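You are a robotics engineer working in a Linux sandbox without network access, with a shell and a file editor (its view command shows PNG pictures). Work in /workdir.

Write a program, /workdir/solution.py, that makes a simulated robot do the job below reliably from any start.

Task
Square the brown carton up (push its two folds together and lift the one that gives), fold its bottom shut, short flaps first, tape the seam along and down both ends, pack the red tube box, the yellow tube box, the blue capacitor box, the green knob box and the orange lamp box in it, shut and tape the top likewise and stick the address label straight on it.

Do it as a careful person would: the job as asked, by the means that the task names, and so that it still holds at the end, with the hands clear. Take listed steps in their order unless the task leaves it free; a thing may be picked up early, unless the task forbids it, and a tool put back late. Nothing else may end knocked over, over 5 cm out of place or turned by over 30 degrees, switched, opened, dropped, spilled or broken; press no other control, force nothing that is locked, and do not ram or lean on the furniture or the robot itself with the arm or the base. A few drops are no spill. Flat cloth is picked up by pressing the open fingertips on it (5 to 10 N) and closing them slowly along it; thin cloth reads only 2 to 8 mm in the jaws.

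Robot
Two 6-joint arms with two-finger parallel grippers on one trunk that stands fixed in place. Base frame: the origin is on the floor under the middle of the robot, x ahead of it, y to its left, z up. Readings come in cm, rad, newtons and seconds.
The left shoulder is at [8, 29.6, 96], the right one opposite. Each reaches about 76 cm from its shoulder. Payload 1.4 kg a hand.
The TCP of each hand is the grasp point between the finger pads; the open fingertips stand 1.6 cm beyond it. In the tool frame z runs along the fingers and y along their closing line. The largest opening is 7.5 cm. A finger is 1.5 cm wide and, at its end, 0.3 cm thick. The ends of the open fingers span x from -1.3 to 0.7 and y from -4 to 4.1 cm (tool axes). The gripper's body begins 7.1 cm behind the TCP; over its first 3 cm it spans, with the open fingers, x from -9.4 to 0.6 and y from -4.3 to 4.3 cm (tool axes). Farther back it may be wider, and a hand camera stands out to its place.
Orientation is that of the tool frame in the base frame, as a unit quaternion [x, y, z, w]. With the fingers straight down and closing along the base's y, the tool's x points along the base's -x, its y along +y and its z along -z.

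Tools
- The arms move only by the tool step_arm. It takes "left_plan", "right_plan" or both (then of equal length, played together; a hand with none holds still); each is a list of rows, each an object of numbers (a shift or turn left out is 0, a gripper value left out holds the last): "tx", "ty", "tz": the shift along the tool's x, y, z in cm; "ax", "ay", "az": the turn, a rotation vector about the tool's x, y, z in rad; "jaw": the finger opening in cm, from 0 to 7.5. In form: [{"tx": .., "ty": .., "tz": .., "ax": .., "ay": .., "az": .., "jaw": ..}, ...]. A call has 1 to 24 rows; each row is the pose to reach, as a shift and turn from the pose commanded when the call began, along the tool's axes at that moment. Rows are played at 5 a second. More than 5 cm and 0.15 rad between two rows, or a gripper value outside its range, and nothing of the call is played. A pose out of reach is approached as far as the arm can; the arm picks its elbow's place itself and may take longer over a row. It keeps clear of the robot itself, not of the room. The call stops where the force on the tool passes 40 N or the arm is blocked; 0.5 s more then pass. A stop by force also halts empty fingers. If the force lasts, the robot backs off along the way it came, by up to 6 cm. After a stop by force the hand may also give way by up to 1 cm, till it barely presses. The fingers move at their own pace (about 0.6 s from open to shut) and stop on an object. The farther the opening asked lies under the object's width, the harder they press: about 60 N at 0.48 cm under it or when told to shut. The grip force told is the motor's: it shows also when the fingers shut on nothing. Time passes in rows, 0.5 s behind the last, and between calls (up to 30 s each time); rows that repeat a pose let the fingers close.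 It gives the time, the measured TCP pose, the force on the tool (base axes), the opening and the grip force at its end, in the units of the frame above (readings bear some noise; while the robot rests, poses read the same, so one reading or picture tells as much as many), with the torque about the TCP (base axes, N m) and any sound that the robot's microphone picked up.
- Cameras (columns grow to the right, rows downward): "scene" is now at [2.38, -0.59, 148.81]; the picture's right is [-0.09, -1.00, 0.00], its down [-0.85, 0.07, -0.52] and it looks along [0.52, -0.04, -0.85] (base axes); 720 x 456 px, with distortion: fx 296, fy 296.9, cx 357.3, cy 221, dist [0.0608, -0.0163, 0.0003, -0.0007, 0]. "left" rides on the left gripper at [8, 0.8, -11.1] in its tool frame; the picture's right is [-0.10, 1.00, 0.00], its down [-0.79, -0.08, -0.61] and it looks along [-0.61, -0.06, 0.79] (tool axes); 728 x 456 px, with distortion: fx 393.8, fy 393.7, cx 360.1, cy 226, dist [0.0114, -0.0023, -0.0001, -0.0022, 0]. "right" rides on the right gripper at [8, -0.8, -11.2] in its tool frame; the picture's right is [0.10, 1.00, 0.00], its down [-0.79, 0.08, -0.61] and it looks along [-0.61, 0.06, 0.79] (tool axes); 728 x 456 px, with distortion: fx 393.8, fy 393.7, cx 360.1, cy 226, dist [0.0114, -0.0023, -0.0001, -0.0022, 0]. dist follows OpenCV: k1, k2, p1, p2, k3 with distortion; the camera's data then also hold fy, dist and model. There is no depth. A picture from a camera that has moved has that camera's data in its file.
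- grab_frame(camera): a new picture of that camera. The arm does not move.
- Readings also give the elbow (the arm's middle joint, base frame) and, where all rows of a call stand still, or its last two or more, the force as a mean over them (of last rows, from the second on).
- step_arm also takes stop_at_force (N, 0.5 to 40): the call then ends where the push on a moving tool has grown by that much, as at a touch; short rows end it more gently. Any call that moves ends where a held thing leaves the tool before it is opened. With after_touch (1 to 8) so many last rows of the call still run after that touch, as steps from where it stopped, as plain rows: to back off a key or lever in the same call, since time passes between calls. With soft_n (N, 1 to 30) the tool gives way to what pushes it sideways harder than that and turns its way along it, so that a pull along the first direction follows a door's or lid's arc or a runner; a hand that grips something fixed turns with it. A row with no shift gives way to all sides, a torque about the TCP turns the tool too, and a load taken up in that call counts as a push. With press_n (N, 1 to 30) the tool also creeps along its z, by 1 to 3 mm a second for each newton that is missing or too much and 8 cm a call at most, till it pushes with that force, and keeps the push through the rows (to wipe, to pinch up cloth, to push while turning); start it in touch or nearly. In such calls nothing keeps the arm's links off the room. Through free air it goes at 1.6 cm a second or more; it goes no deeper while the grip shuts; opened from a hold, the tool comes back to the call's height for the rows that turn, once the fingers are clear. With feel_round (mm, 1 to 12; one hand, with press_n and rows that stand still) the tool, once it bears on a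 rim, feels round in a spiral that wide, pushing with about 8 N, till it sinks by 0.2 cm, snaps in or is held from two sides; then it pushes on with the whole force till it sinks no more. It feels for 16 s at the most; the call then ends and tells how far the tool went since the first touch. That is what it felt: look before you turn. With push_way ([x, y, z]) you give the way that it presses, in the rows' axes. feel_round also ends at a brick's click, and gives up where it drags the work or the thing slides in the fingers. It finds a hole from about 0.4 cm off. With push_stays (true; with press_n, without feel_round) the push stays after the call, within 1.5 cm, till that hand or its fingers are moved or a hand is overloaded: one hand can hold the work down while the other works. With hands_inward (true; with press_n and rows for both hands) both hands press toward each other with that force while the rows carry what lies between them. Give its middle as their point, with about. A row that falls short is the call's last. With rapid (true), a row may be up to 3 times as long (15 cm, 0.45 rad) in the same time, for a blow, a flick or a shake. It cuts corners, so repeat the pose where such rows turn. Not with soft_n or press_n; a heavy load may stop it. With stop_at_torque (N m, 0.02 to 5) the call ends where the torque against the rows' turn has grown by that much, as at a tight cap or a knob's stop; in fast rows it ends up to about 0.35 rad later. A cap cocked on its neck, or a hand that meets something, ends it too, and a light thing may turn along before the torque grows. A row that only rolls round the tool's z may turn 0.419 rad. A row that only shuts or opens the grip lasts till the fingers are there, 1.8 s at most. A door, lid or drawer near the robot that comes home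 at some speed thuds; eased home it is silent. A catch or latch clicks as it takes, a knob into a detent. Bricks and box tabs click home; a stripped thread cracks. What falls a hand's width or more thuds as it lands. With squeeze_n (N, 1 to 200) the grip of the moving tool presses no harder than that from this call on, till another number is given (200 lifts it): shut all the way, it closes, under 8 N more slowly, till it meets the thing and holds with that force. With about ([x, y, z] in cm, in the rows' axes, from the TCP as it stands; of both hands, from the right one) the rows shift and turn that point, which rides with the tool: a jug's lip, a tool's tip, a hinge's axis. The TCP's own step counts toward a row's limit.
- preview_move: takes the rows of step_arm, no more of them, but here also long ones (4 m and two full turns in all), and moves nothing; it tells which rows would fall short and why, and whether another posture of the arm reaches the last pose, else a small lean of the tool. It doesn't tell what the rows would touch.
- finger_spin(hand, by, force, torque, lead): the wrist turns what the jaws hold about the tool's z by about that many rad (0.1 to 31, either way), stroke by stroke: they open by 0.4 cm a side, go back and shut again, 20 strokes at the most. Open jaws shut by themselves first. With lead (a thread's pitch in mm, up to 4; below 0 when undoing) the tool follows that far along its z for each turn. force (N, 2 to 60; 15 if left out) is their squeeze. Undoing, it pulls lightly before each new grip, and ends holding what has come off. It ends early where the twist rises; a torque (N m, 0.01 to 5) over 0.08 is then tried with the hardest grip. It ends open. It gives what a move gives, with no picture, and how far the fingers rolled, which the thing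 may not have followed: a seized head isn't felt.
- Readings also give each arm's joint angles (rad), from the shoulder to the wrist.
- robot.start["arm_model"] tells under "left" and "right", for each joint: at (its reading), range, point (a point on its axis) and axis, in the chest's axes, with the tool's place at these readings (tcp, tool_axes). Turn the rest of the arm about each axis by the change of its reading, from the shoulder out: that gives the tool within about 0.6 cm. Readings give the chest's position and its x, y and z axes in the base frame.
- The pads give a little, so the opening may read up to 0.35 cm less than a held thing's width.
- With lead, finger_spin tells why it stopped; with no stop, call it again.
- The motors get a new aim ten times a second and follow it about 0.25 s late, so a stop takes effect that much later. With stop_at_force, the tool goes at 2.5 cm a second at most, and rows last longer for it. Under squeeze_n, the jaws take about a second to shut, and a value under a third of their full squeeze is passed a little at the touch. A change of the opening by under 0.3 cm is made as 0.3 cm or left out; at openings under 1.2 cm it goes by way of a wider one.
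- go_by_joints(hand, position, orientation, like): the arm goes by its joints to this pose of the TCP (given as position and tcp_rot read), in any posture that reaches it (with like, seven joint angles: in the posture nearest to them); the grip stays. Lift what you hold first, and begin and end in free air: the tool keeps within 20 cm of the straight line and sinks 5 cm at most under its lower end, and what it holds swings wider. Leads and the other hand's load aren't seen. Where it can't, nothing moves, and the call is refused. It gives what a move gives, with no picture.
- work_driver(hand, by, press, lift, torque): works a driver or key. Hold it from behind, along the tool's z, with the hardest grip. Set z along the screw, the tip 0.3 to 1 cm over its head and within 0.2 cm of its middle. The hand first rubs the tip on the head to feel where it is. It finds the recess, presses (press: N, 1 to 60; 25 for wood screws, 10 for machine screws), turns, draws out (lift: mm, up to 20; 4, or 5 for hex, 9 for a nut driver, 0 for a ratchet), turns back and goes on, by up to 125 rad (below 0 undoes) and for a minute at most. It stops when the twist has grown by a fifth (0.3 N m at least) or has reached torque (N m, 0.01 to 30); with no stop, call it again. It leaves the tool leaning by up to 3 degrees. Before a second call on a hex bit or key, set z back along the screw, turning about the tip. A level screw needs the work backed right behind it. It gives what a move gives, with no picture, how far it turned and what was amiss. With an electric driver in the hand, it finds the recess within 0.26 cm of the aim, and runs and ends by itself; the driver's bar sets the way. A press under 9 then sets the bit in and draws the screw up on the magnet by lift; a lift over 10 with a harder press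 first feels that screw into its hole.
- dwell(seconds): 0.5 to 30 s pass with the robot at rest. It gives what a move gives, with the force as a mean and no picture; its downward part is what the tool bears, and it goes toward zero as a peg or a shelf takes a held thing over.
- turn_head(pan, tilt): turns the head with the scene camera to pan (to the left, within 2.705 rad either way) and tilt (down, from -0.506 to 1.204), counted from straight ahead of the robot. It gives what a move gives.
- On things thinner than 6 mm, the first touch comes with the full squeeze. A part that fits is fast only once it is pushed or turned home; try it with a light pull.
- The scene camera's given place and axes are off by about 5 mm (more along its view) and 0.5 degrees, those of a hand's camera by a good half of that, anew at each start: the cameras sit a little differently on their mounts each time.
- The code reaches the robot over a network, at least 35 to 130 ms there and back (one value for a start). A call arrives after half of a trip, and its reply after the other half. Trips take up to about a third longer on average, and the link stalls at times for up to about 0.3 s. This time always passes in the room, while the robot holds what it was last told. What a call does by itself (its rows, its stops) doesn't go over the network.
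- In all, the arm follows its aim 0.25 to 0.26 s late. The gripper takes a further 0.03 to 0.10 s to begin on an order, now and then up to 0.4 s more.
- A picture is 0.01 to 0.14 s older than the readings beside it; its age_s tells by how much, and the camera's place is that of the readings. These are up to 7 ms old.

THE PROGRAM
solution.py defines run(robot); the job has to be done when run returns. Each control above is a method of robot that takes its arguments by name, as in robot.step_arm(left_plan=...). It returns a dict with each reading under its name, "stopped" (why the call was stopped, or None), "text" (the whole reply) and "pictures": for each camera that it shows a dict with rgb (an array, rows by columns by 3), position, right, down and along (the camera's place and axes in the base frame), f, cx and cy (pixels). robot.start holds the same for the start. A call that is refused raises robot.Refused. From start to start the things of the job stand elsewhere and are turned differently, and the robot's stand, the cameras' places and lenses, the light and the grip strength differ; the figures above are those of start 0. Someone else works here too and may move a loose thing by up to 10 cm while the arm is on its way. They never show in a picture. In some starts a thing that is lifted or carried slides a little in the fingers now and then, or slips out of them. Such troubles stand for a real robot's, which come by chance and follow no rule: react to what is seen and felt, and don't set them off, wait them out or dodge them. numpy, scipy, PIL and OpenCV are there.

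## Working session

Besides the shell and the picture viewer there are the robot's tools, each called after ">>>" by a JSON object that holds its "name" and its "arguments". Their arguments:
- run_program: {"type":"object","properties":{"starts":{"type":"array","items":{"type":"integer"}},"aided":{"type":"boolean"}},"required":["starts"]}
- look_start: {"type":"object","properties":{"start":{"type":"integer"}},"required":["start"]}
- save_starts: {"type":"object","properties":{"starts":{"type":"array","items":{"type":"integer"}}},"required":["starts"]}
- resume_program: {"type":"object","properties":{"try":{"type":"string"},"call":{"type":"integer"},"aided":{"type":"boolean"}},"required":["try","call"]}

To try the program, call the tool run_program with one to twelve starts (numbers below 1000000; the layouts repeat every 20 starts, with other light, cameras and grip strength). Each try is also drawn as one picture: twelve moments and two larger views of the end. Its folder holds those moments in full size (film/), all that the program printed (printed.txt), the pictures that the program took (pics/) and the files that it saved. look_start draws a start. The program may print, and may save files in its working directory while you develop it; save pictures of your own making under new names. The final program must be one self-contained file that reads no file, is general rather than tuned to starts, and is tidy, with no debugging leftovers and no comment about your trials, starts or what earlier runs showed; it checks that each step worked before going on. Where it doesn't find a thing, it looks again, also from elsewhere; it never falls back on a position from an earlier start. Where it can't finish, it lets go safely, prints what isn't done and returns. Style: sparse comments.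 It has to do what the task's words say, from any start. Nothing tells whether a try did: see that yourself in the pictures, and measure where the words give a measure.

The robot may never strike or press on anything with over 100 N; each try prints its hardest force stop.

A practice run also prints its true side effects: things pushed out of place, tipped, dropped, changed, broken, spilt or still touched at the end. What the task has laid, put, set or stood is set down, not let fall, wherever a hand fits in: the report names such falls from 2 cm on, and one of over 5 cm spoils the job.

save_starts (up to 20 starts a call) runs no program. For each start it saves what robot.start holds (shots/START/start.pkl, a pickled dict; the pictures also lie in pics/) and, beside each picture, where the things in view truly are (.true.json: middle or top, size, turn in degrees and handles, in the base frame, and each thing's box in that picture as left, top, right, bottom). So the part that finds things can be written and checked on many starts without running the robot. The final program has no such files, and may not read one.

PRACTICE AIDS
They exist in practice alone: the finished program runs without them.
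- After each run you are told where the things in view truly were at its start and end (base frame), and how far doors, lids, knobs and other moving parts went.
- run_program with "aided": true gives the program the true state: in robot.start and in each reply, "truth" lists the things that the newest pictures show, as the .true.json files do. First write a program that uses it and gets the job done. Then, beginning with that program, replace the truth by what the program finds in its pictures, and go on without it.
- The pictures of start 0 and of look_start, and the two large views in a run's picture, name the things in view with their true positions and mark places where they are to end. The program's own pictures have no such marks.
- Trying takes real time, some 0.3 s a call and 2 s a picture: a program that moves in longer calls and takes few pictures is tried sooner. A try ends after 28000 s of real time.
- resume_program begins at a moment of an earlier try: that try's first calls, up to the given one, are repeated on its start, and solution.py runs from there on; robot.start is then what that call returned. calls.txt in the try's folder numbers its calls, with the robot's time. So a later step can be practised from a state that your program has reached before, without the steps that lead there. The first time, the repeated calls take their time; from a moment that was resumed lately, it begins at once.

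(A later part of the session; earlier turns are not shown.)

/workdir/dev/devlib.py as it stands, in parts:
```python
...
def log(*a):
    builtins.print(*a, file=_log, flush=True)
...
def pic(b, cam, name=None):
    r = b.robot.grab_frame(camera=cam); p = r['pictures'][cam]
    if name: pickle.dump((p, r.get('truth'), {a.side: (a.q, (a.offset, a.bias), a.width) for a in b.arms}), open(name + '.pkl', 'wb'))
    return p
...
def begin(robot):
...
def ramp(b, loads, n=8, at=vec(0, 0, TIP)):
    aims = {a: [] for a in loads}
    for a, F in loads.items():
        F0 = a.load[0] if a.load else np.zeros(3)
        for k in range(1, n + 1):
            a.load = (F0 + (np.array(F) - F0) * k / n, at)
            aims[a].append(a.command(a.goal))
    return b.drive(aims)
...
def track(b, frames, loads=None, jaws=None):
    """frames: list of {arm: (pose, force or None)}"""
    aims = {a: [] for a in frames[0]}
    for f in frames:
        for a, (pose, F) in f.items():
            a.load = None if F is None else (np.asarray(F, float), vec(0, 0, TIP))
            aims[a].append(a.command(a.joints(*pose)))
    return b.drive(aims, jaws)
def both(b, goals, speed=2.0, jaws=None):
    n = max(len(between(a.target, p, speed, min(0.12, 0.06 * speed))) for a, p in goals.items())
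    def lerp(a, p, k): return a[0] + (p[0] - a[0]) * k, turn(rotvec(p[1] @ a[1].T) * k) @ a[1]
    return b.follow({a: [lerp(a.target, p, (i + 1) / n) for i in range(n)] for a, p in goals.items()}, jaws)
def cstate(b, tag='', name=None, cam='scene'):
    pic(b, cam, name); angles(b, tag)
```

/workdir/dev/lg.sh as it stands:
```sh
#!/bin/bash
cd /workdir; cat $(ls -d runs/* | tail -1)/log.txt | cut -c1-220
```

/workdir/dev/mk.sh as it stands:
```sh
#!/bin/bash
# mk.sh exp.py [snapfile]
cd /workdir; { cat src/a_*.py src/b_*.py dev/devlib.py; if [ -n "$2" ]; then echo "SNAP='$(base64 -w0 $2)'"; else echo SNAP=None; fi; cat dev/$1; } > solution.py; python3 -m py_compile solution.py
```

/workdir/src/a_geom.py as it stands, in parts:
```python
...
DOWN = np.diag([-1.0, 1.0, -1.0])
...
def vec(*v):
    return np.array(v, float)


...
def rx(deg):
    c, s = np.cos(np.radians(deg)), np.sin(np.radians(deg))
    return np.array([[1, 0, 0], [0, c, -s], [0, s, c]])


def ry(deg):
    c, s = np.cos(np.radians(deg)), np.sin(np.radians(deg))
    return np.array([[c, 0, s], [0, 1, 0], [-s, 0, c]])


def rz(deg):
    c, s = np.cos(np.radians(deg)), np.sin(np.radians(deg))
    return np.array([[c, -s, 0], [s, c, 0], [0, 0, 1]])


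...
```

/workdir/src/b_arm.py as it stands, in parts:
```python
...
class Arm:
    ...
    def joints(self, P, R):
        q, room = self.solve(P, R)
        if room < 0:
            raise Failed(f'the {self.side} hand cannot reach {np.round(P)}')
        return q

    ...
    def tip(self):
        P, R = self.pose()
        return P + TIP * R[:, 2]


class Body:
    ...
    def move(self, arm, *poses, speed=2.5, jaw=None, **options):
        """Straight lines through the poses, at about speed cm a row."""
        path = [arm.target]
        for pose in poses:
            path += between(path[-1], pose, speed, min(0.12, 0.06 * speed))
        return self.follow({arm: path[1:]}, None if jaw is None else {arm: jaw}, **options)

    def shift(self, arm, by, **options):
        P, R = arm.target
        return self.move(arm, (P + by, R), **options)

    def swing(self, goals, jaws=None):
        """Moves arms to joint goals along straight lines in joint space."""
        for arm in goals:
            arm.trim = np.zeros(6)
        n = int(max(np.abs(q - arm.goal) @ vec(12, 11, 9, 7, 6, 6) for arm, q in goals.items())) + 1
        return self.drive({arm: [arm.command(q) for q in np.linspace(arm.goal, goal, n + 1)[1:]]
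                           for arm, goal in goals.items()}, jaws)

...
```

View /workdir/tmp/m.png

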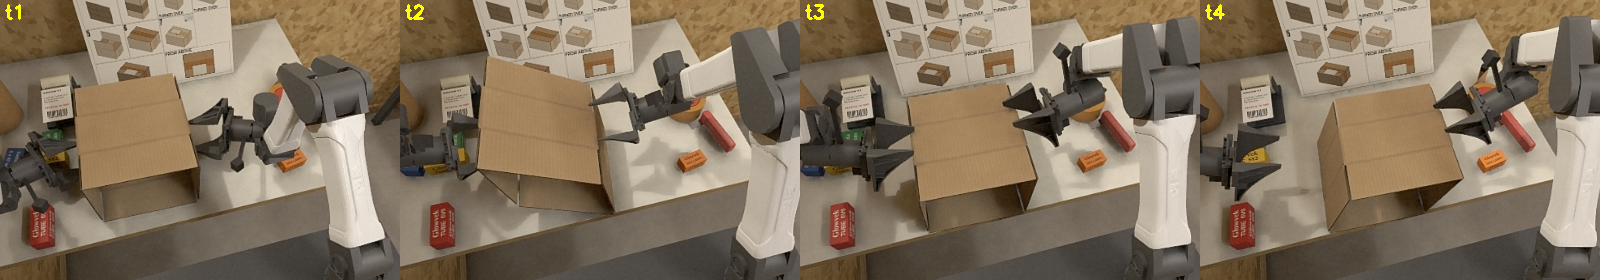

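```bash
cd /workdir; cat > dev/e19.py <<'E'
def run(robot):
    b = begin(robot); L, R = b.arms
    QL = rx(-25) @ ry(-15) @ DOWN
    b.swing({L: L.joints(*tip([47, 8, 84], QL)), R: R.joints(*tip([46, -18, 84], DOWN))}, {L: 7.5})
    b.move(L, tip([47, 4, 75], QL @ rx(0)), speed=1); ramp(b, {L: [0, 0, -16]})
    for jaw, ty, tx in ((7.5, 0, 0), (0, 0, 0), (7.5, -12, 0), (7.5, -25, 0), (0, -25, 0), (0, -40, 0), (7.5, 12, 0), (7.5, 25, 0), (0, 25, 0), (0, -10, 12), (0, -10, 30)):
        Q = rx(tx) @ ry(ty) @ DOWN; x = 46 if ty <= 0 else 41
        b.move(R, tip([x, -19, 77], Q), jaw=jaw); out = []
        for z, N in ((77, 0), (75.3, 10)):
            track(b, [{R: (tip([x, -19, z], Q), -Z * n)} for n in np.linspace(0, N, 5)])
            f = []
            for y0, y1 in ((-19, -15), (-15, -21)):
                track(b, [{R: (tip([x, y, z], Q), -Z * N)} for y in np.linspace(y0, y1, 9)]); f.append(np.r_[R.force, R.tip[1] - y1])
            out.append(np.r_[(f[1] - f[0])[[1, 3]] / 2, (f[0][2] + f[1][2]) / 2])
        track(b, [{R: (tip([x, -21, z], Q), -Z * n)} for z, n in ((75.3, 5), (75.3, 0), (76, 0), (77, 0))])
        log(jaw, ty, tx, 'free', out[0], 'pressed', out[1], 'mu %.2f' % ((out[1][0] - out[0][0]) / 10))
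    cstate(b)
E
dev/mk.sh e19.py runs/011_start10/snap_clear.pkl
```

```text
(no output)
```

>>> {"name": "resume_program", "arguments": {"try": "011_start10", "call": 13, "aided": true}}

```text
start 10: the program ran to its end; ended at 208 s after 92 calls; force stops 0; side effects: order carton left is still touched; picture: runs/025_start10/film.png
truly, at the start (base frame, cm): brown carton middle [49.0, -0.7, 74.2], turned -90.0 degrees; red tube box middle [36.5, 17.1, 76.0], turned -71.0 degrees; brown carton inside top [44.5, -0.7, 82.8], turned -90.0 degrees; yellow tube box middle [49.8, 18.7, 76.0], turned -156.0 degrees; blue capacitor box middle [56.7, 34.2, 75.5], turned 75.0 degrees; green knob box middle [59.4, 24.4, 75.6], turned -100.0 degrees; orange lamp box middle [38.5, -36.7, 75.5], turned -170.0 degrees; address label middle [68.5, 20.8, 81.5], turned -90.0 degrees; brown carton back bottom flap middle [39.6, -17.7, 75.2], turned to 0.0 degrees (shut 90.0, open 0.0); brown carton front bottom flap middle [39.6, -0.7, 74.2], turned to 0.0 degrees (shut 90.0, open 0.0); brown carton left bottom flap middle [40.0, 2.8, 74.9], turned to 0.0 degrees (shut 90.0, open 0.0); brown carton back wall middle [49.0, -17.7, 75.2], turned to 178.0 degrees (shut 90.0, open 0.0); brown carton left wall middle [49.0, 2.8, 74.9], turned to 2.0 degrees (shut 90.0, open 0.0); brown carton back top flap middle [58.4, -17.7, 75.2], turned to 0.0 degrees (shut 90.0, open 0.0); brown carton left top flap middle [58.0, 2.8, 74.9], turned to 0.0 degrees (shut 90.0, open 0.0); brown carton front top flap middle [58.4, -0.7, 74.2], turned to 0.0 degrees (shut 90.0, open 0.0)
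truly, at the end (base frame, cm): brown carton middle [48.3, 0.4, 74.2], turned -91.0 degrees; red tube box middle [36.6, 27.8, 76.0], turned -92.0 degrees; brown carton inside top [43.8, 0.5, 82.8], turned -91.0 degrees; yellow tube box middle [52.5, 25.0, 76.0], turned -161.0 degrees; blue capacitor box middle [56.7, 34.2, 75.5], turned 75.0 degrees; green knob box middle [59.4, 24.4, 75.6], turned -100.0 degrees; orange lamp box middle [38.5, -36.7, 75.5], turned -170.0 degrees; address label middle [68.5, 20.8, 81.5], turned -90.0 degrees; brown carton left wall middle [48.3, 3.9, 74.8], turned to 2.0 degrees (shut 90.0, open 0.0); brown carton back wall middle [48.0, -16.6, 75.2], turned to 178.0 degrees (shut 90.0, open 0.0); brown carton back bottom flap middle [38.6, -16.4, 75.1], turned to 0.4 degrees (shut 90.0, open 0.0); brown carton left bottom flap middle [39.4, 4.0, 74.8], turned to 0.0 degrees (shut 90.0, open 0.0); brown carton left top flap middle [57.3, 3.8, 74.8], turned to 0.0 degrees (shut 90.0, open 0.0); brown carton front bottom flap middle [38.9, 0.5, 74.2], turned to 0.0 degrees (shut 90.0, open 0.0); brown carton front top flap middle [57.7, 0.3, 74.2], turned to 0.0 degrees (shut 90.0, open 0.0); brown carton back top flap middle [57.4, -16.7, 75.2], turned to 0.0 degrees (shut 90.0, open 0.0)
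truly, parts that move: brown carton back bottom flap turns from 90 (shut) to 0 (open) degrees: 0 at the start, 0 to 0.4 on the way, 0.4 at the end; brown carton front bottom flap turns from 90 (shut) to 0 (open) degrees: 0 at the start, 0 to 0 on the way, 0 at the end; brown carton left bottom flap turns from 90 (shut) to 0 (open) degrees: 0 at the start, 0 to 0 on the way, 0 at the end; brown carton back wall turns from 90 (shut) to 0 (open) degrees: 178 at the start, 178 to 178 on the way, 178 at the end; brown carton left wall turns from 90 (shut) to 0 (open) degrees: 2 at the start, 2 to 2 on the way, 2 at the end; brown carton back top flap turns from 90 (shut) to 0 (open) degrees: 0 at the start, 0 to 0 on the way, 0 at the end; brown carton left top flap turns from 90 (shut) to 0 (open) degrees: 0 at the start, 0 to 0 on the way, 0 at the end; brown carton front top flap turns from 90 (shut) to 0 (open) degrees: 0 at the start, 0 to 0 on the way, 0 at the end
```

```bash
cd /workdir; dev/lg.sh | cut -c1-150
```

```text
7.5 0 0 free [ 3.55 -0.09 -0.7 ] pressed [8.8  2.55 9.3 ] mu 0.53
0 0 0 free [ 3.3  -0.03 -0.95] pressed [6.9  2.64 8.4 ] mu 0.36
7.5 -12 0 free [ 2.75  0.14 -1.  ] pressed [ 8.05  2.55 10.75] mu 0.53
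7.5 -25 0 free [ 3.45  0.15 -0.85] pressed [ 8.85  2.6  12.  ] mu 0.54
0 -25 0 free [ 3.65  0.11 -0.9 ] pressed [ 6.95  2.64 10.  ] mu 0.33
0 -40 0 free [ 3.95  0.1  -1.  ] pressed [ 6.95  2.64 10.5 ] mu 0.30
7.5 12 0 free [ 3.35 -0.25 -0.5 ] pressed [9.3  2.57 9.75] mu 0.60
7.5 25 0 free [ 3.9  -0.26 -0.7 ] pressed [ 9.5   2.54 11.55] mu 0.56
0 25 0 free [ 4.45 -0.26 -1.45] pressed [ 8.75  2.64 10.85] mu 0.43
0 -10 12 free [ 2.95  0.07 -0.45] pressed [ 6.7   2.58 10.05] mu 0.37
0 -10 30 free [1.15 0.02 2.2 ] pressed [ 8.35  2.61 15.2 ] mu 0.72
    CARTON ([48.3, 0.4, 74.2], -91.0, 0) bbf=0.4 bw=178.0 fbf=0.0 lbf=0.0 ltf=0.0 lw=2.0 rbf=-0.1 rw=2.0
```

```bash
cd /workdir; cat > dev/e18.py <<'E'
def run(robot):
    b = begin(robot); L, R = b.arms
    b.shift(R, vec(0, -8, 4))
    C0 = vec(47.8, 2.0, 82.7)
    def hand(a, d, gap, F, psi=-68): return (tip(C0 + d - a.sign * Y * (12.4 + gap), ry(psi) @ rx(a.sign * 65) @ rz(-a.sign * 90) @ DOWN), a.sign * Y * F)
    O = np.zeros(3)
    b.swing({a: a.joints(*hand(a, 6 * Z, 5, 0, -55)[0]) for a in b.arms}, {L: 7.5, R: 7.5})
    both(b, {a: hand(a, O, 2, 0)[0] for a in b.arms}, 1.5)
    for a, o in ((R, L), (L, R)):
        for jaw, psi, d in ((0, -20, O), (0, -68, O), (7.5, -68, O), (0, -20, -3 * Z)):
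            both(b, {a: hand(a, d, 2, 0, psi)[0], o: hand(o, O, 2, 0)[0]}, 1.5, {a: jaw, o: 7.5})
            track(b, [{a: hand(a, d, g, F, psi), o: hand(o, O, g, F)} for g, F in ((1.5, 0), (1, 0), (.5, 0), (0, 0), (0, 2), (0, 4), (0, 6), (0, 8))])
            t0 = a.tip
            track(b, [{a: hand(a, d - Z * s, 0, 8, psi), o: hand(o, O, 0, 8)} for s in np.linspace(0, 1.5, 6)])
            log(a.side, jaw, psi, d, 'down 1.5: moved', (a.tip - t0).round(1), 'f', a.force); t0 = a.tip
            track(b, [{a: hand(a, d - Z * s, 0, 8, psi), o: hand(o, O, 0, 8)} for s in np.linspace(1.5, -1.5, 10)])
            log('      up 3: moved', (a.tip - t0).round(1), 'f', a.force); pic(b, 'scene'); log('      wall', b.robot.seen.get('brown carton %s wall' % a.side, {}).get('centre'))
            track(b, [{a: hand(a, d + Z * s, g, F, psi), o: hand(o, O, g, F)} for s, g, F in ((1, 0, 8), (.5, 0, 8), (0, 0, 8), (0, 0, 4), (0, 0, 0), (0, 1, 0), (0, 2, 0))])
E
dev/mk.sh e18.py runs/014_start10/snap_free.pkl
```

```text
(no output)
```

>>> {"name": "resume_program", "arguments": {"try": "014_start10", "call": 55, "aided": true}}

```text
start 10: the program ran to its end; ended at 189 s after 52 calls; force stops 0; side effects: order yellow is still touched; picture: runs/026_start10/film.png
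truly, at the start (base frame, cm): brown carton middle [49.0, -0.7, 74.2], turned -90.0 degrees; red tube box middle [36.5, 17.1, 76.0], turned -71.0 degrees; brown carton inside top [44.5, -0.7, 82.8], turned -90.0 degrees; yellow tube box middle [49.8, 18.7, 76.0], turned -156.0 degrees; blue capacitor box middle [56.7, 34.2, 75.5], turned 75.0 degrees; green knob box middle [59.4, 24.4, 75.6], turned -100.0 degrees; orange lamp box middle [38.5, -36.7, 75.5], turned -170.0 degrees; address label middle [68.5, 20.8, 81.5], turned -90.0 degrees; brown carton back bottom flap middle [39.6, -17.7, 75.2], turned to 0.0 degrees (shut 90.0, open 0.0); brown carton front bottom flap middle [39.6, -0.7, 74.2], turned to 0.0 degrees (shut 90.0, open 0.0); brown carton left bottom flap middle [40.0, 2.8, 74.9], turned to 0.0 degrees (shut 90.0, open 0.0); brown carton back wall middle [49.0, -17.7, 75.2], turned to 178.0 degrees (shut 90.0, open 0.0); brown carton left wall middle [49.0, 2.8, 74.9], turned to 2.0 degrees (shut 90.0, open 0.0); brown carton back top flap middle [58.4, -17.7, 75.2], turned to 0.0 degrees (shut 90.0, open 0.0); brown carton left top flap middle [58.0, 2.8, 74.9], turned to 0.0 degrees (shut 90.0, open 0.0); brown carton front top flap middle [58.4, -0.7, 74.2], turned to 0.0 degrees (shut 90.0, open 0.0)
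truly, at the end (base frame, cm): brown carton middle [52.5, 1.8, 74.2], turned -92.0 degrees; red tube box middle [36.6, 27.8, 76.0], turned -92.0 degrees; yellow tube box middle [54.2, 24.4, 76.7], turned 179.0 degrees; blue capacitor box middle [56.7, 34.2, 75.5], turned 75.0 degrees; green knob box middle [60.6, 24.4, 75.6], turned -91.0 degrees; orange lamp box middle [38.5, -36.7, 75.5], turned -170.0 degrees; address label middle [68.5, 20.8, 81.5], turned -90.0 degrees; brown carton left bottom flap middle [43.9, 14.1, 82.9], turned to 0.0 degrees (shut 90.0, open 0.0); brown carton right bottom flap middle [43.1, -10.1, 82.8], turned to 1.4 degrees (shut 90.0, open 0.0); brown carton left wall middle [52.9, 13.8, 82.9], turned to 88.7 degrees (shut 90.0, open 0.0); brown carton right wall middle [52.1, -10.5, 82.9], turned to 88.7 degrees (shut 90.0, open 0.0); brown carton left top flap middle [61.9, 13.5, 82.9], turned to 0.0 degrees (shut 90.0, open 0.0); brown carton right top flap middle [61.0, -10.9, 82.8], turned to -0.0 degrees (shut 90.0, open 0.0); brown carton back bottom flap middle [43.1, 1.8, 91.5], turned to 0.0 degrees (shut 90.0, open 0.0); brown carton back wall middle [52.5, 1.5, 91.5], turned to 91.3 degrees (shut 90.0, open 0.0); brown carton front bottom flap middle [43.1, 2.2, 74.2], turned to 0.1 degrees (shut 90.0, open 0.0)
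truly, parts that move: brown carton back bottom flap turns from 90 (shut) to 0 (open) degrees: 0 at the start, 0 to 0 on the way, 0 at the end; brown carton front bottom flap turns from 90 (shut) to 0 (open) degrees: 0 at the start, 0 to 0.1 on the way, 0.1 at the end; brown carton left bottom flap turns from 90 (shut) to 0 (open) degrees: 0 at the start, 0 to 0 on the way, 0 at the end; brown carton back wall turns from 90 (shut) to 0 (open) degrees: 178 at the start, 88.7 to 178 on the way, 91.3 at the end; brown carton left wall turns from 90 (shut) to 0 (open) degrees: 2 at the start, 2 to 91.3 on the way, 88.7 at the end; brown carton back top flap turns from 90 (shut) to 0 (open) degrees: 0 at the start, 0 to 0 on the way, 0 at the end; brown carton left top flap turns from 90 (shut) to 0 (open) degrees: 0 at the start, 0 to 0 on the way, 0 at the end; brown carton front top flap turns from 90 (shut) to 0 (open) degrees: 0 at the start, 0 to 0 on the way, 0 at the end
```

```bash
cd /workdir; dev/lg.sh | cut -c1-150
```

```text
right 0 -20 [0. 0. 0.] down 1.5: moved [ 0.3  0.1 -1. ] f [-6.4 -7.7  3.4]
      up 3: moved [-0.3 -0.1  2.4] f [ 6.6 -7.9 -5. ]
      wall [49.2, -10.2, 82.9]
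right 0 -68 [0. 0. 0.] down 1.5: moved [ 0.3  0.1 -0. ] f [ -5.7 -10.4   9.6]
      up 3: moved [-0.6 -0.1  1.3] f [ 5.  -7.1 -5.8]
      wall [49.4, -10.2, 84.1]
right 7.5 -68 [0. 0. 0.] down 1.5: moved [0.2 0.  0. ] f [ -5.5 -12.    9. ]
      up 3: moved [-0.3 -0.   1.1] f [ 4.2 -7.4 -7.2]
      wall [49.8, -10.2, 83.9]
right 0 -20 [-0. -0. -3.] down 1.5: moved [ 0.7  0.  -0.2] f [-9.2 -8.9 12.4]
      up 3: moved [-0.7 -0.1  1.1] f [ 6.6 -8.4 -6.2]
      wall [50.3, -10.2, 82.9]
left 0 -20 [0. 0. 0.] down 1.5: moved [ 0.7  0.  -0.2] f [-8.3  5.1  7. ]
      up 3: moved [-0.8 -0.1  1.8] f [ 4.9 10.6 -3.9]
      wall [49.7, 14.2, 82.9]
left 0 -68 [0. 0. 0.] down 1.5: moved [ 0.4 -0.1 -0.1] f [-5.6  9.5  8.9]
      up 3: moved [-0.5  0.   1.3] f [ 5.   7.8 -6.3]
      wall [49.8, 14.2, 84.1]
left 7.5 -68 [0. 0. 0.] down 1.5: moved [ 0.3 -0.   0.1] f [-6.1 10.3  8.5]
      up 3: moved [-0.3  0.   1.1] f [ 5.   7.4 -7.1]
      wall [50.1, 14.2, 84.0]
left 0 -20 [-0. -0. -3.] down 1.5: moved [ 0.4 -0.1  0.3] f [-7.7  9.  16. ]
      up 3: moved [-1.5 -0.  -0.1] f [ 5.3 11.3 -1.5]
      wall [53.0, 14.1, 82.9]
```

```bash
cd /workdir; cat > dev/e19.py <<'E'
def run(robot):
    b = begin(robot); L, R = b.arms
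    QL = rx(-25) @ ry(-15) @ DOWN
    b.swing({L: L.joints(*tip([47, 8, 84], QL)), R: R.joints(*tip([46, -18, 84], DOWN))}, {L: 7.5})
    b.move(L, tip([47, 4, 75], QL @ rx(0)), speed=1); ramp(b, {L: [0, 0, -16]})
    for jaw, ty, yaw in ((0, 0, 0), (0, 0, 90), (7.5, 0, 90), (0, -12, 90), (0, -25, 90), (7.5, -25, 90), (0, 25, 90), (0, -25, 45)):
        Q = rz(yaw) @ ry(ty) @ DOWN; x = 44
        b.move(R, tip([x, -19, 77], Q), jaw=jaw); z, N = 75.3, 6
        track(b, [{R: (tip([x, -19, z], Q), -Z * n)} for n in np.linspace(0, N, 5)])
        f = []
        for y0, y1 in ((-19, -15), (-15, -23)):
            track(b, [{R: (tip([x, y, z], Q), -Z * N)} for y in np.linspace(y0, y1, 11)]); f.append(np.r_[R.force, R.tip - [x, y1, z]])
        track(b, [{R: (tip([x, y, z], Q), -Z * n)} for y, z, n in ((-21, 75.3, 5), (-20, 75.3, 0), (-20, 76, 0), (-20, 77, 0))])
        log(jaw, ty, yaw, f[0].round(1), f[1].round(1))
    cstate(b)
E
dev/mk.sh e19.py runs/011_start10/snap_clear.pkl
```

```text
(no output)
```

>>> {"name": "resume_program", "arguments": {"try": "011_start10", "call": 13, "aided": true}}

```text
start 10: the program ran to its end; ended at 121 s after 44 calls; force stops 0; side effects: order carton left is still touched; picture: runs/027_start10/film.png
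truly, at the start (base frame, cm): brown carton middle [49.0, -0.7, 74.2], turned -90.0 degrees; red tube box middle [36.5, 17.1, 76.0], turned -71.0 degrees; brown carton inside top [44.5, -0.7, 82.8], turned -90.0 degrees; yellow tube box middle [49.8, 18.7, 76.0], turned -156.0 degrees; blue capacitor box middle [56.7, 34.2, 75.5], turned 75.0 degrees; green knob box middle [59.4, 24.4, 75.6], turned -100.0 degrees; orange lamp box middle [38.5, -36.7, 75.5], turned -170.0 degrees; address label middle [68.5, 20.8, 81.5], turned -90.0 degrees; brown carton back bottom flap middle [39.6, -17.7, 75.2], turned to 0.0 degrees (shut 90.0, open 0.0); brown carton front bottom flap middle [39.6, -0.7, 74.2], turned to 0.0 degrees (shut 90.0, open 0.0); brown carton left bottom flap middle [40.0, 2.8, 74.9], turned to 0.0 degrees (shut 90.0, open 0.0); brown carton back wall middle [49.0, -17.7, 75.2], turned to 178.0 degrees (shut 90.0, open 0.0); brown carton left wall middle [49.0, 2.8, 74.9], turned to 2.0 degrees (shut 90.0, open 0.0); brown carton back top flap middle [58.4, -17.7, 75.2], turned to 0.0 degrees (shut 90.0, open 0.0); brown carton left top flap middle [58.0, 2.8, 74.9], turned to 0.0 degrees (shut 90.0, open 0.0); brown carton front top flap middle [58.4, -0.7, 74.2], turned to 0.0 degrees (shut 90.0, open 0.0)
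truly, at the end (base frame, cm): brown carton middle [48.1, 0.5, 74.2], turned -90.0 degrees; red tube box middle [36.6, 27.8, 76.0], turned -92.0 degrees; brown carton inside top [43.6, 0.5, 82.8], turned -90.0 degrees; yellow tube box middle [52.5, 25.0, 76.0], turned -161.0 degrees; blue capacitor box middle [56.7, 34.2, 75.5], turned 75.0 degrees; green knob box middle [59.4, 24.4, 75.6], turned -100.0 degrees; orange lamp box middle [38.5, -36.7, 75.5], turned -170.0 degrees; address label middle [68.5, 20.8, 81.5], turned -90.0 degrees; brown carton left wall middle [48.1, 4.0, 74.8], turned to 2.0 degrees (shut 90.0, open 0.0); brown carton right wall middle [48.0, -20.0, 74.5], turned to 2.0 degrees (shut 90.0, open 0.0); brown carton back wall middle [48.0, -16.5, 75.2], turned to 178.0 degrees (shut 90.0, open 0.0); brown carton back bottom flap middle [38.6, -16.5, 75.1], turned to 0.4 degrees (shut 90.0, open 0.0); brown carton left bottom flap middle [39.1, 4.0, 74.8], turned to 0.0 degrees (shut 90.0, open 0.0); brown carton left top flap middle [57.1, 3.9, 74.8], turned to 0.0 degrees (shut 90.0, open 0.0); brown carton front bottom flap middle [38.7, 0.5, 74.2], turned to 0.0 degrees (shut 90.0, open 0.0); brown carton front top flap middle [57.5, 0.4, 74.2], turned to 0.0 degrees (shut 90.0, open 0.0)
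truly, parts that move: brown carton back bottom flap turns from 90 (shut) to 0 (open) degrees: 0 at the start, 0 to 0.4 on the way, 0.4 at the end; brown carton front bottom flap turns from 90 (shut) to 0 (open) degrees: 0 at the start, 0 to 0 on the way, 0 at the end; brown carton left bottom flap turns from 90 (shut) to 0 (open) degrees: 0 at the start, 0 to 0 on the way, 0 at the end; brown carton back wall turns from 90 (shut) to 0 (open) degrees: 178 at the start, 178 to 178 on the way, 178 at the end; brown carton left wall turns from 90 (shut) to 0 (open) degrees: 2 at the start, 2 to 2 on the way, 2 at the end; brown carton back top flap turns from 90 (shut) to 0 (open) degrees: 0 at the start, 0 to 0 on the way, 0 at the end; brown carton left top flap turns from 90 (shut) to 0 (open) degrees: 0 at the start, 0 to 0 on the way, 0 at the end; brown carton front top flap turns from 90 (shut) to 0 (open) degrees: 0 at the start, 0 to 0 on the way, 0 at the end
```

```bash
cd /workdir; dev/lg.sh | cut -c1-150
```

```text
0 0 0 [-7.  -6.6  7.  -0.3 -2.  -0.2] [ 6.9  6.1  3.1  0.2  2.8 -0.1]
0 0 90 [-5.2 -8.   7.3 -0.6 -1.8 -0.2] [ 4.4  7.4  4.7  0.2  3.1 -0.1]
7.5 0 90 [-5.8 -8.   5.1 -0.6 -1.9 -0.2] [ 7.5  8.1  5.9  0.2  3.2 -0.1]
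0 -12 90 [-6.7 -8.1  6.9 -0.2 -2.9 -0.2] [ 6.7  5.6  3.  -0.1  2.8  0.1]
0 -25 90 [-7.9 -8.6 11.7 -0.  -3.6 -0.1] [ 5.2  4.4  2.2 -0.2  2.   0.1]
7.5 -25 90 [-7.7 -9.2 10.7  0.2 -3.6 -0. ] [ 5.8  4.6  2.3 -0.2  2.1  0.1]
0 25 90 [ -8.3 -11.1   6.6  -0.4  -1.8   0.1] [ 3.8 10.8  6.2  0.7  3.3  0. ]
0 -25 45 [-5.7 -8.  11.4 -0.2 -3.3 -0.1] [ 5.3  5.1  2.5 -0.3  2.1  0.2]
    CARTON ([48.1, 0.5, 74.2], -90.0, 0) bbf=0.4 bw=178.0 fbf=0.0 lbf=0.0 ltf=0.0 lw=2.0 rbf=-0.1 rw=2.0
```

```bash
cd /workdir; ls; ls dev src runs
```

```text
__pycache__
dev
pics
runs
shots
solution.py
src
start0
tmp
dev:
cal.pkl
chk.py
crop.py
devlib.py
e1.py
e10.py
e11.py
e12.py
e13.py
e14.py
e15.py
e16.py
e17.py
e18.py
e19.py
e2.py
e3.py
e4.py
e5.py
e6.py
e7.py
e8.py
e9.py
env.py
explib.py
fit1.py
fit2.py
fit3.py
kin.py
lg.sh
mk.sh
model.py
mont.py
vis.py

runs:
002_start12
003_start0
004_start0
005_start0
006_start14
007_start14
008_start14
009_start10
009_start30
009_start50
010_start10
011_start10
012_start10
013_start10
014_start10
015_start10
016_start10
017_start10
018_start10
019_start10
020_start10
021_start10
022_start10
023_start10
024_start10
025_start10
026_start10
027_start10

src:
a_geom.py
b_arm.py
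```

```bash
cd /workdir; cat src/a_geom.py src/b_arm.py
```

```text
import cv2
import numpy as np
from scipy.ndimage import map_coordinates
from scipy.optimize import least_squares
from scipy.spatial.transform import Rotation

X, Y, Z = np.eye(3)
DOWN = np.diag([-1.0, 1.0, -1.0])
TIP = 1.6


class Failed(Exception):
    pass


def vec(*v):
    return np.array(v, float)


def unit(v):
    return np.asarray(v, float) / np.linalg.norm(v)


def turn(v):
    return Rotation.from_rotvec(v).as_matrix()


def rotvec(R):
    return Rotation.from_matrix(R).as_rotvec()


def rx(deg):
    c, s = np.cos(np.radians(deg)), np.sin(np.radians(deg))
    return np.array([[1, 0, 0], [0, c, -s], [0, s, c]])


def ry(deg):
    c, s = np.cos(np.radians(deg)), np.sin(np.radians(deg))
    return np.array([[c, 0, s], [0, 1, 0], [-s, 0, c]])


def rz(deg):
    c, s = np.cos(np.radians(deg)), np.sin(np.radians(deg))
    return np.array([[c, -s, 0], [s, c, 0], [0, 0, 1]])


def axes(z, x=None, y=None):
    """Frame with this z and the nearest x or y."""
    z = unit(z)
    if x is not None:
        y = unit(np.cross(z, x))
    x = unit(np.cross(y, z))
    return np.column_stack([x, np.cross(z, x), z])


def wrap(deg, period=360):
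    return (deg + period / 2) % period - period / 2


def tip(point, R):
    """Tool pose that puts the fingertips at a point."""
    return np.asarray(point, float) - TIP * R[:, 2], R


def between(a, b, cm, rad):
    """Poses from a (left out) to b in steps of at most cm and rad."""
    v = rotvec(b[1] @ a[1].T)
    n = int(max(1, np.ceil(np.linalg.norm(b[0] - a[0]) / cm), np.ceil(np.linalg.norm(v) / rad)))
    return [(a[0] + (b[0] - a[0]) * k / n, turn(v * k / n) @ a[1]) for k in range(1, n + 1)]


# ---------------------------------------------------------------- arms

UPPER, FORE, BEND, WRIST = 26.4, 25.225, 0.2404, 7.38
HAND = vec(4.4, 0, 16.68)
LIMITS = np.array([[-2.58, 3.01], [-1.53, 2.05], [0.45, 3.05], [-1.535, 1.535], [0.04, 3.10], [-2.059, 2.059]])
FRICTION = np.radians([0.38, 1.35, 1.0, 1.15, 1.25, 1.15])
DROOP = np.radians([0, -0.15, -0.2, 0, 0, 0])
STIFFNESS = vec(80, 80, 80, 10, 10, 10)
HOME = vec(-0.35, 0.0, 1.75, 1.2, 1.57, -0.35)


class Arm:
    """Joint angles are as read; poses are true ones, that is, corrected by offset and bias."""

    def __init__(self, side):
        self.side = side
        self.sign = -1 if side == 'left' else 1
        self.base = vec(6, -30 * self.sign, 96)
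        self.offset, self.bias = np.zeros(6), np.zeros(3)
        self.trim = np.zeros(6)
        self.way = np.zeros(6)
        self.load = self.weight = None

    def chain(self, q):
        s, d = self.sign, np.degrees(q)
        R1 = rz(s * d[0])
        shoulder = self.base + 2 * R1[:, 0]
        elbow = shoulder + UPPER * R1 @ ry(d[1])[:, 2]
        pitch = elbow + FORE * R1 @ ry(d[1] + d[2] - np.degrees(BEND))[:, 2]
        R4 = R1 @ ry(d[1] + d[2] + d[3])
        wrist = pitch + WRIST * R4[:, 2]
        R = R4 @ rx(s * (d[4] - 90)) @ rz(s * d[5])
        points = np.array([self.base, shoulder, elbow, pitch, wrist, wrist])
        spins = np.array([s * Z, R1[:, 1], R1[:, 1], R1[:, 1], s * R4[:, 0], s * R[:, 2]])
        return wrist + R @ HAND, R, points, spins

    def pose(self, q=None):
        P, R = self.chain((self.q if q is None else q) + self.offset)[:2]
        return P + self.bias, R

    def solve(self, P, R):
        """Joints for a pose and their least distance from a limit (negative: out of reach)."""
        s = self.sign
        w = P - R @ HAND - self.base - self.bias
        yaw = np.arctan2(w[1], w[0])
        M = rz(-np.degrees(yaw)) @ R
        lean = np.arctan2(M[0, 2], M[2, 2])
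        r, h = np.hypot(w[0], w[1]) - 2 - WRIST * np.sin(lean), w[2] - WRIST * np.cos(lean)
        c = (r * r + h * h - UPPER ** 2 - FORE ** 2) / (2 * UPPER * FORE)
        bend = np.arccos(np.clip(c, -1, 1))
        q2 = np.arctan2(r, h) - np.arctan2(FORE * np.sin(bend), UPPER + FORE * np.cos(bend))
        q4 = wrap(lean - q2 - bend - BEND, 2 * np.pi)
        q = vec(s * yaw, q2, bend + BEND, q4, np.pi / 2 - s * np.arcsin(np.clip(M[1, 2], -1, 1)),
                s * np.arctan2(M[1, 0], M[1, 1])) - self.offset
        return q, min((q - LIMITS[:, 0]).min(), (LIMITS[:, 1] - q).min()) - max(0, c - 1)

    def joints(self, P, R):
        q, room = self.solve(P, R)
        if room < 0:
            raise Failed(f'the {self.side} hand cannot reach {np.round(P)}')
        return q

    def yielding(self, q, force, point):
        """How far the joints give while the tool exerts a force at a point of its own frame."""
        P, R, points, spins = self.chain(q + self.offset)
        return (np.cross(P + R @ point - points, force) * spins).sum(1) / 100 / STIFFNESS

    def command(self, q):
        """Motor aim that brings the joints to q against friction and load."""
        step = q - self.goal
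        self.way = np.where(np.abs(step) > 5e-4, np.sign(step), self.way)
        self.goal = q
        aim = q + FRICTION * self.way + DROOP + self.trim
        for load in (self.load, self.weight):
            if load is not None:
                aim = aim + self.yielding(q, *load)
        return np.clip(aim, LIMITS[:, 0] - vec(0, 0, 0.1, 0, 0, 0), LIMITS[:, 1])

    def read(self, reply):
        k = self.side + '_'
        self.q = np.delete(reply[k + 'joint angles'], 2)
        self.force = np.array(reply[k + 'contact_force'])
        self.width = reply[k + 'grip_width']

    def rest(self):
        self.aim, self.goal = self.q.copy(), self.q.copy()
        self.way, self.trim = np.zeros(6), np.zeros(6)

    @property
    def target(self):
        return self.pose(self.goal)

    @property
    def tip(self):
        P, R = self.pose()
        return P + TIP * R[:, 2]


class Body:
    def __init__(self, robot):
        self.robot = robot
        self.left, self.right = self.arms = Arm('left'), Arm('right')
        self.note(robot.start)
        for arm in self.arms:
            arm.rest()

    def note(self, reply):
        for arm in self.arms:
            arm.read(reply)
        return reply

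    def drive(self, aims, jaws=None, **options):
        """Plays lists of motor aims; gives the reason of a stop, if any."""
        n = max(map(len, aims.values()))
        rows = {arm: [arm.aim] for arm in aims}
        for k in range(n):
            ends = {arm: (rows[arm][-1], a[min(k, len(a) - 1)]) for arm, a in aims.items()}
            parts = 1
            for arm, (a, b) in ends.items():
                (P0, R0), (P1, R1) = arm.chain(a)[:2], arm.chain(b)[:2]
                parts = max(parts, int(np.linalg.norm(P1 - P0) / 4.7) + 1,
                            int(np.linalg.norm(rotvec(R0.T @ R1)) / 0.143) + 1)
            for arm, (a, b) in ends.items():
                rows[arm] += [a + (b - a) * (i + 1) / parts for i in range(parts)]
        for first in range(1, len(next(iter(rows.values()))), 24):
            plans = {}
            for arm, qs in rows.items():
                P0, R0 = arm.chain(arm.aim)[:2]
                plan = plans[arm.side + '_plan'] = []
                for q in qs[first:first + 24]:
                    P, R = arm.chain(q)[:2]
                    values = np.r_[R0.T @ (P - P0), rotvec(R0.T @ R)].tolist()
                    plan.append(dict(zip(('tx', 'ty', 'tz', 'ax', 'ay', 'az'), values)))
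                    if jaws and arm in jaws:
                        plan[-1]['jaw'] = float(jaws[arm])
                    arm.aim = q
            stopped = self.note(self.robot.step_arm(**plans, **options))['stopped']
            if stopped:
                for arm in aims:
                    arm.rest()
                return stopped

    def follow(self, paths, jaws=None, **options):
        """Moves the hands through lists of poses, one pose a row."""
        joints = {arm: [arm.joints(*pose) for pose in path] for arm, path in paths.items()}
        return self.drive({arm: [arm.command(q) for q in qs] for arm, qs in joints.items()}, jaws, **options)

    def move(self, arm, *poses, speed=2.5, jaw=None, **options):
        """Straight lines through the poses, at about speed cm a row."""
        path = [arm.target]
        for pose in poses:
            path += between(path[-1], pose, speed, min(0.12, 0.06 * speed))
        return self.follow({arm: path[1:]}, None if jaw is None else {arm: jaw}, **options)

    def shift(self, arm, by, **options):
        P, R = arm.target
        return self.move(arm, (P + by, R), **options)

    def swing(self, goals, jaws=None):
        """Moves arms to joint goals along straight lines in joint space."""
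        for arm in goals:
            arm.trim = np.zeros(6)
        n = int(max(np.abs(q - arm.goal) @ vec(12, 11, 9, 7, 6, 6) for arm, q in goals.items())) + 1
        return self.drive({arm: [arm.command(q) for q in np.linspace(arm.goal, goal, n + 1)[1:]]
                           for arm, goal in goals.items()}, jaws)

    def settle(self, *arms, rounds=2):
        """Removes what is left of the joints' lag, in free air."""
        for _ in range(rounds):
            aims = {}
            for arm in arms:
                miss = arm.goal - arm.q
                off = np.abs(miss) > np.radians([0.08, 0.12, 0.12, 0.25, 0.3, 0.6])
                if off.any():
                    arm.trim = arm.trim + miss * off * np.where(miss * arm.way < 0, 0.5, 1)
                    arm.way = np.where(off, np.sign(miss), arm.way)
                    aims[arm] = [arm.command(arm.goal)]
            if aims:
                self.drive(aims)

    def jaw(self, arm, opening, **options):
        return self.drive({arm: [arm.aim]}, {arm: opening}, **options)

    def jump(self, arm, q):
        """Goes by joints, which also fixes the commanded pose absolutely."""
        P, R = arm.chain(q)[:2]
        self.note(self.robot.go_by_joints(hand=arm.side, position=P.tolist(), like=np.insert(q, 2, 0).tolist(),
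                                          orientation=Rotation.from_matrix(R).as_quat().tolist()))
        arm.rest()
        arm.aim = q.copy()
```

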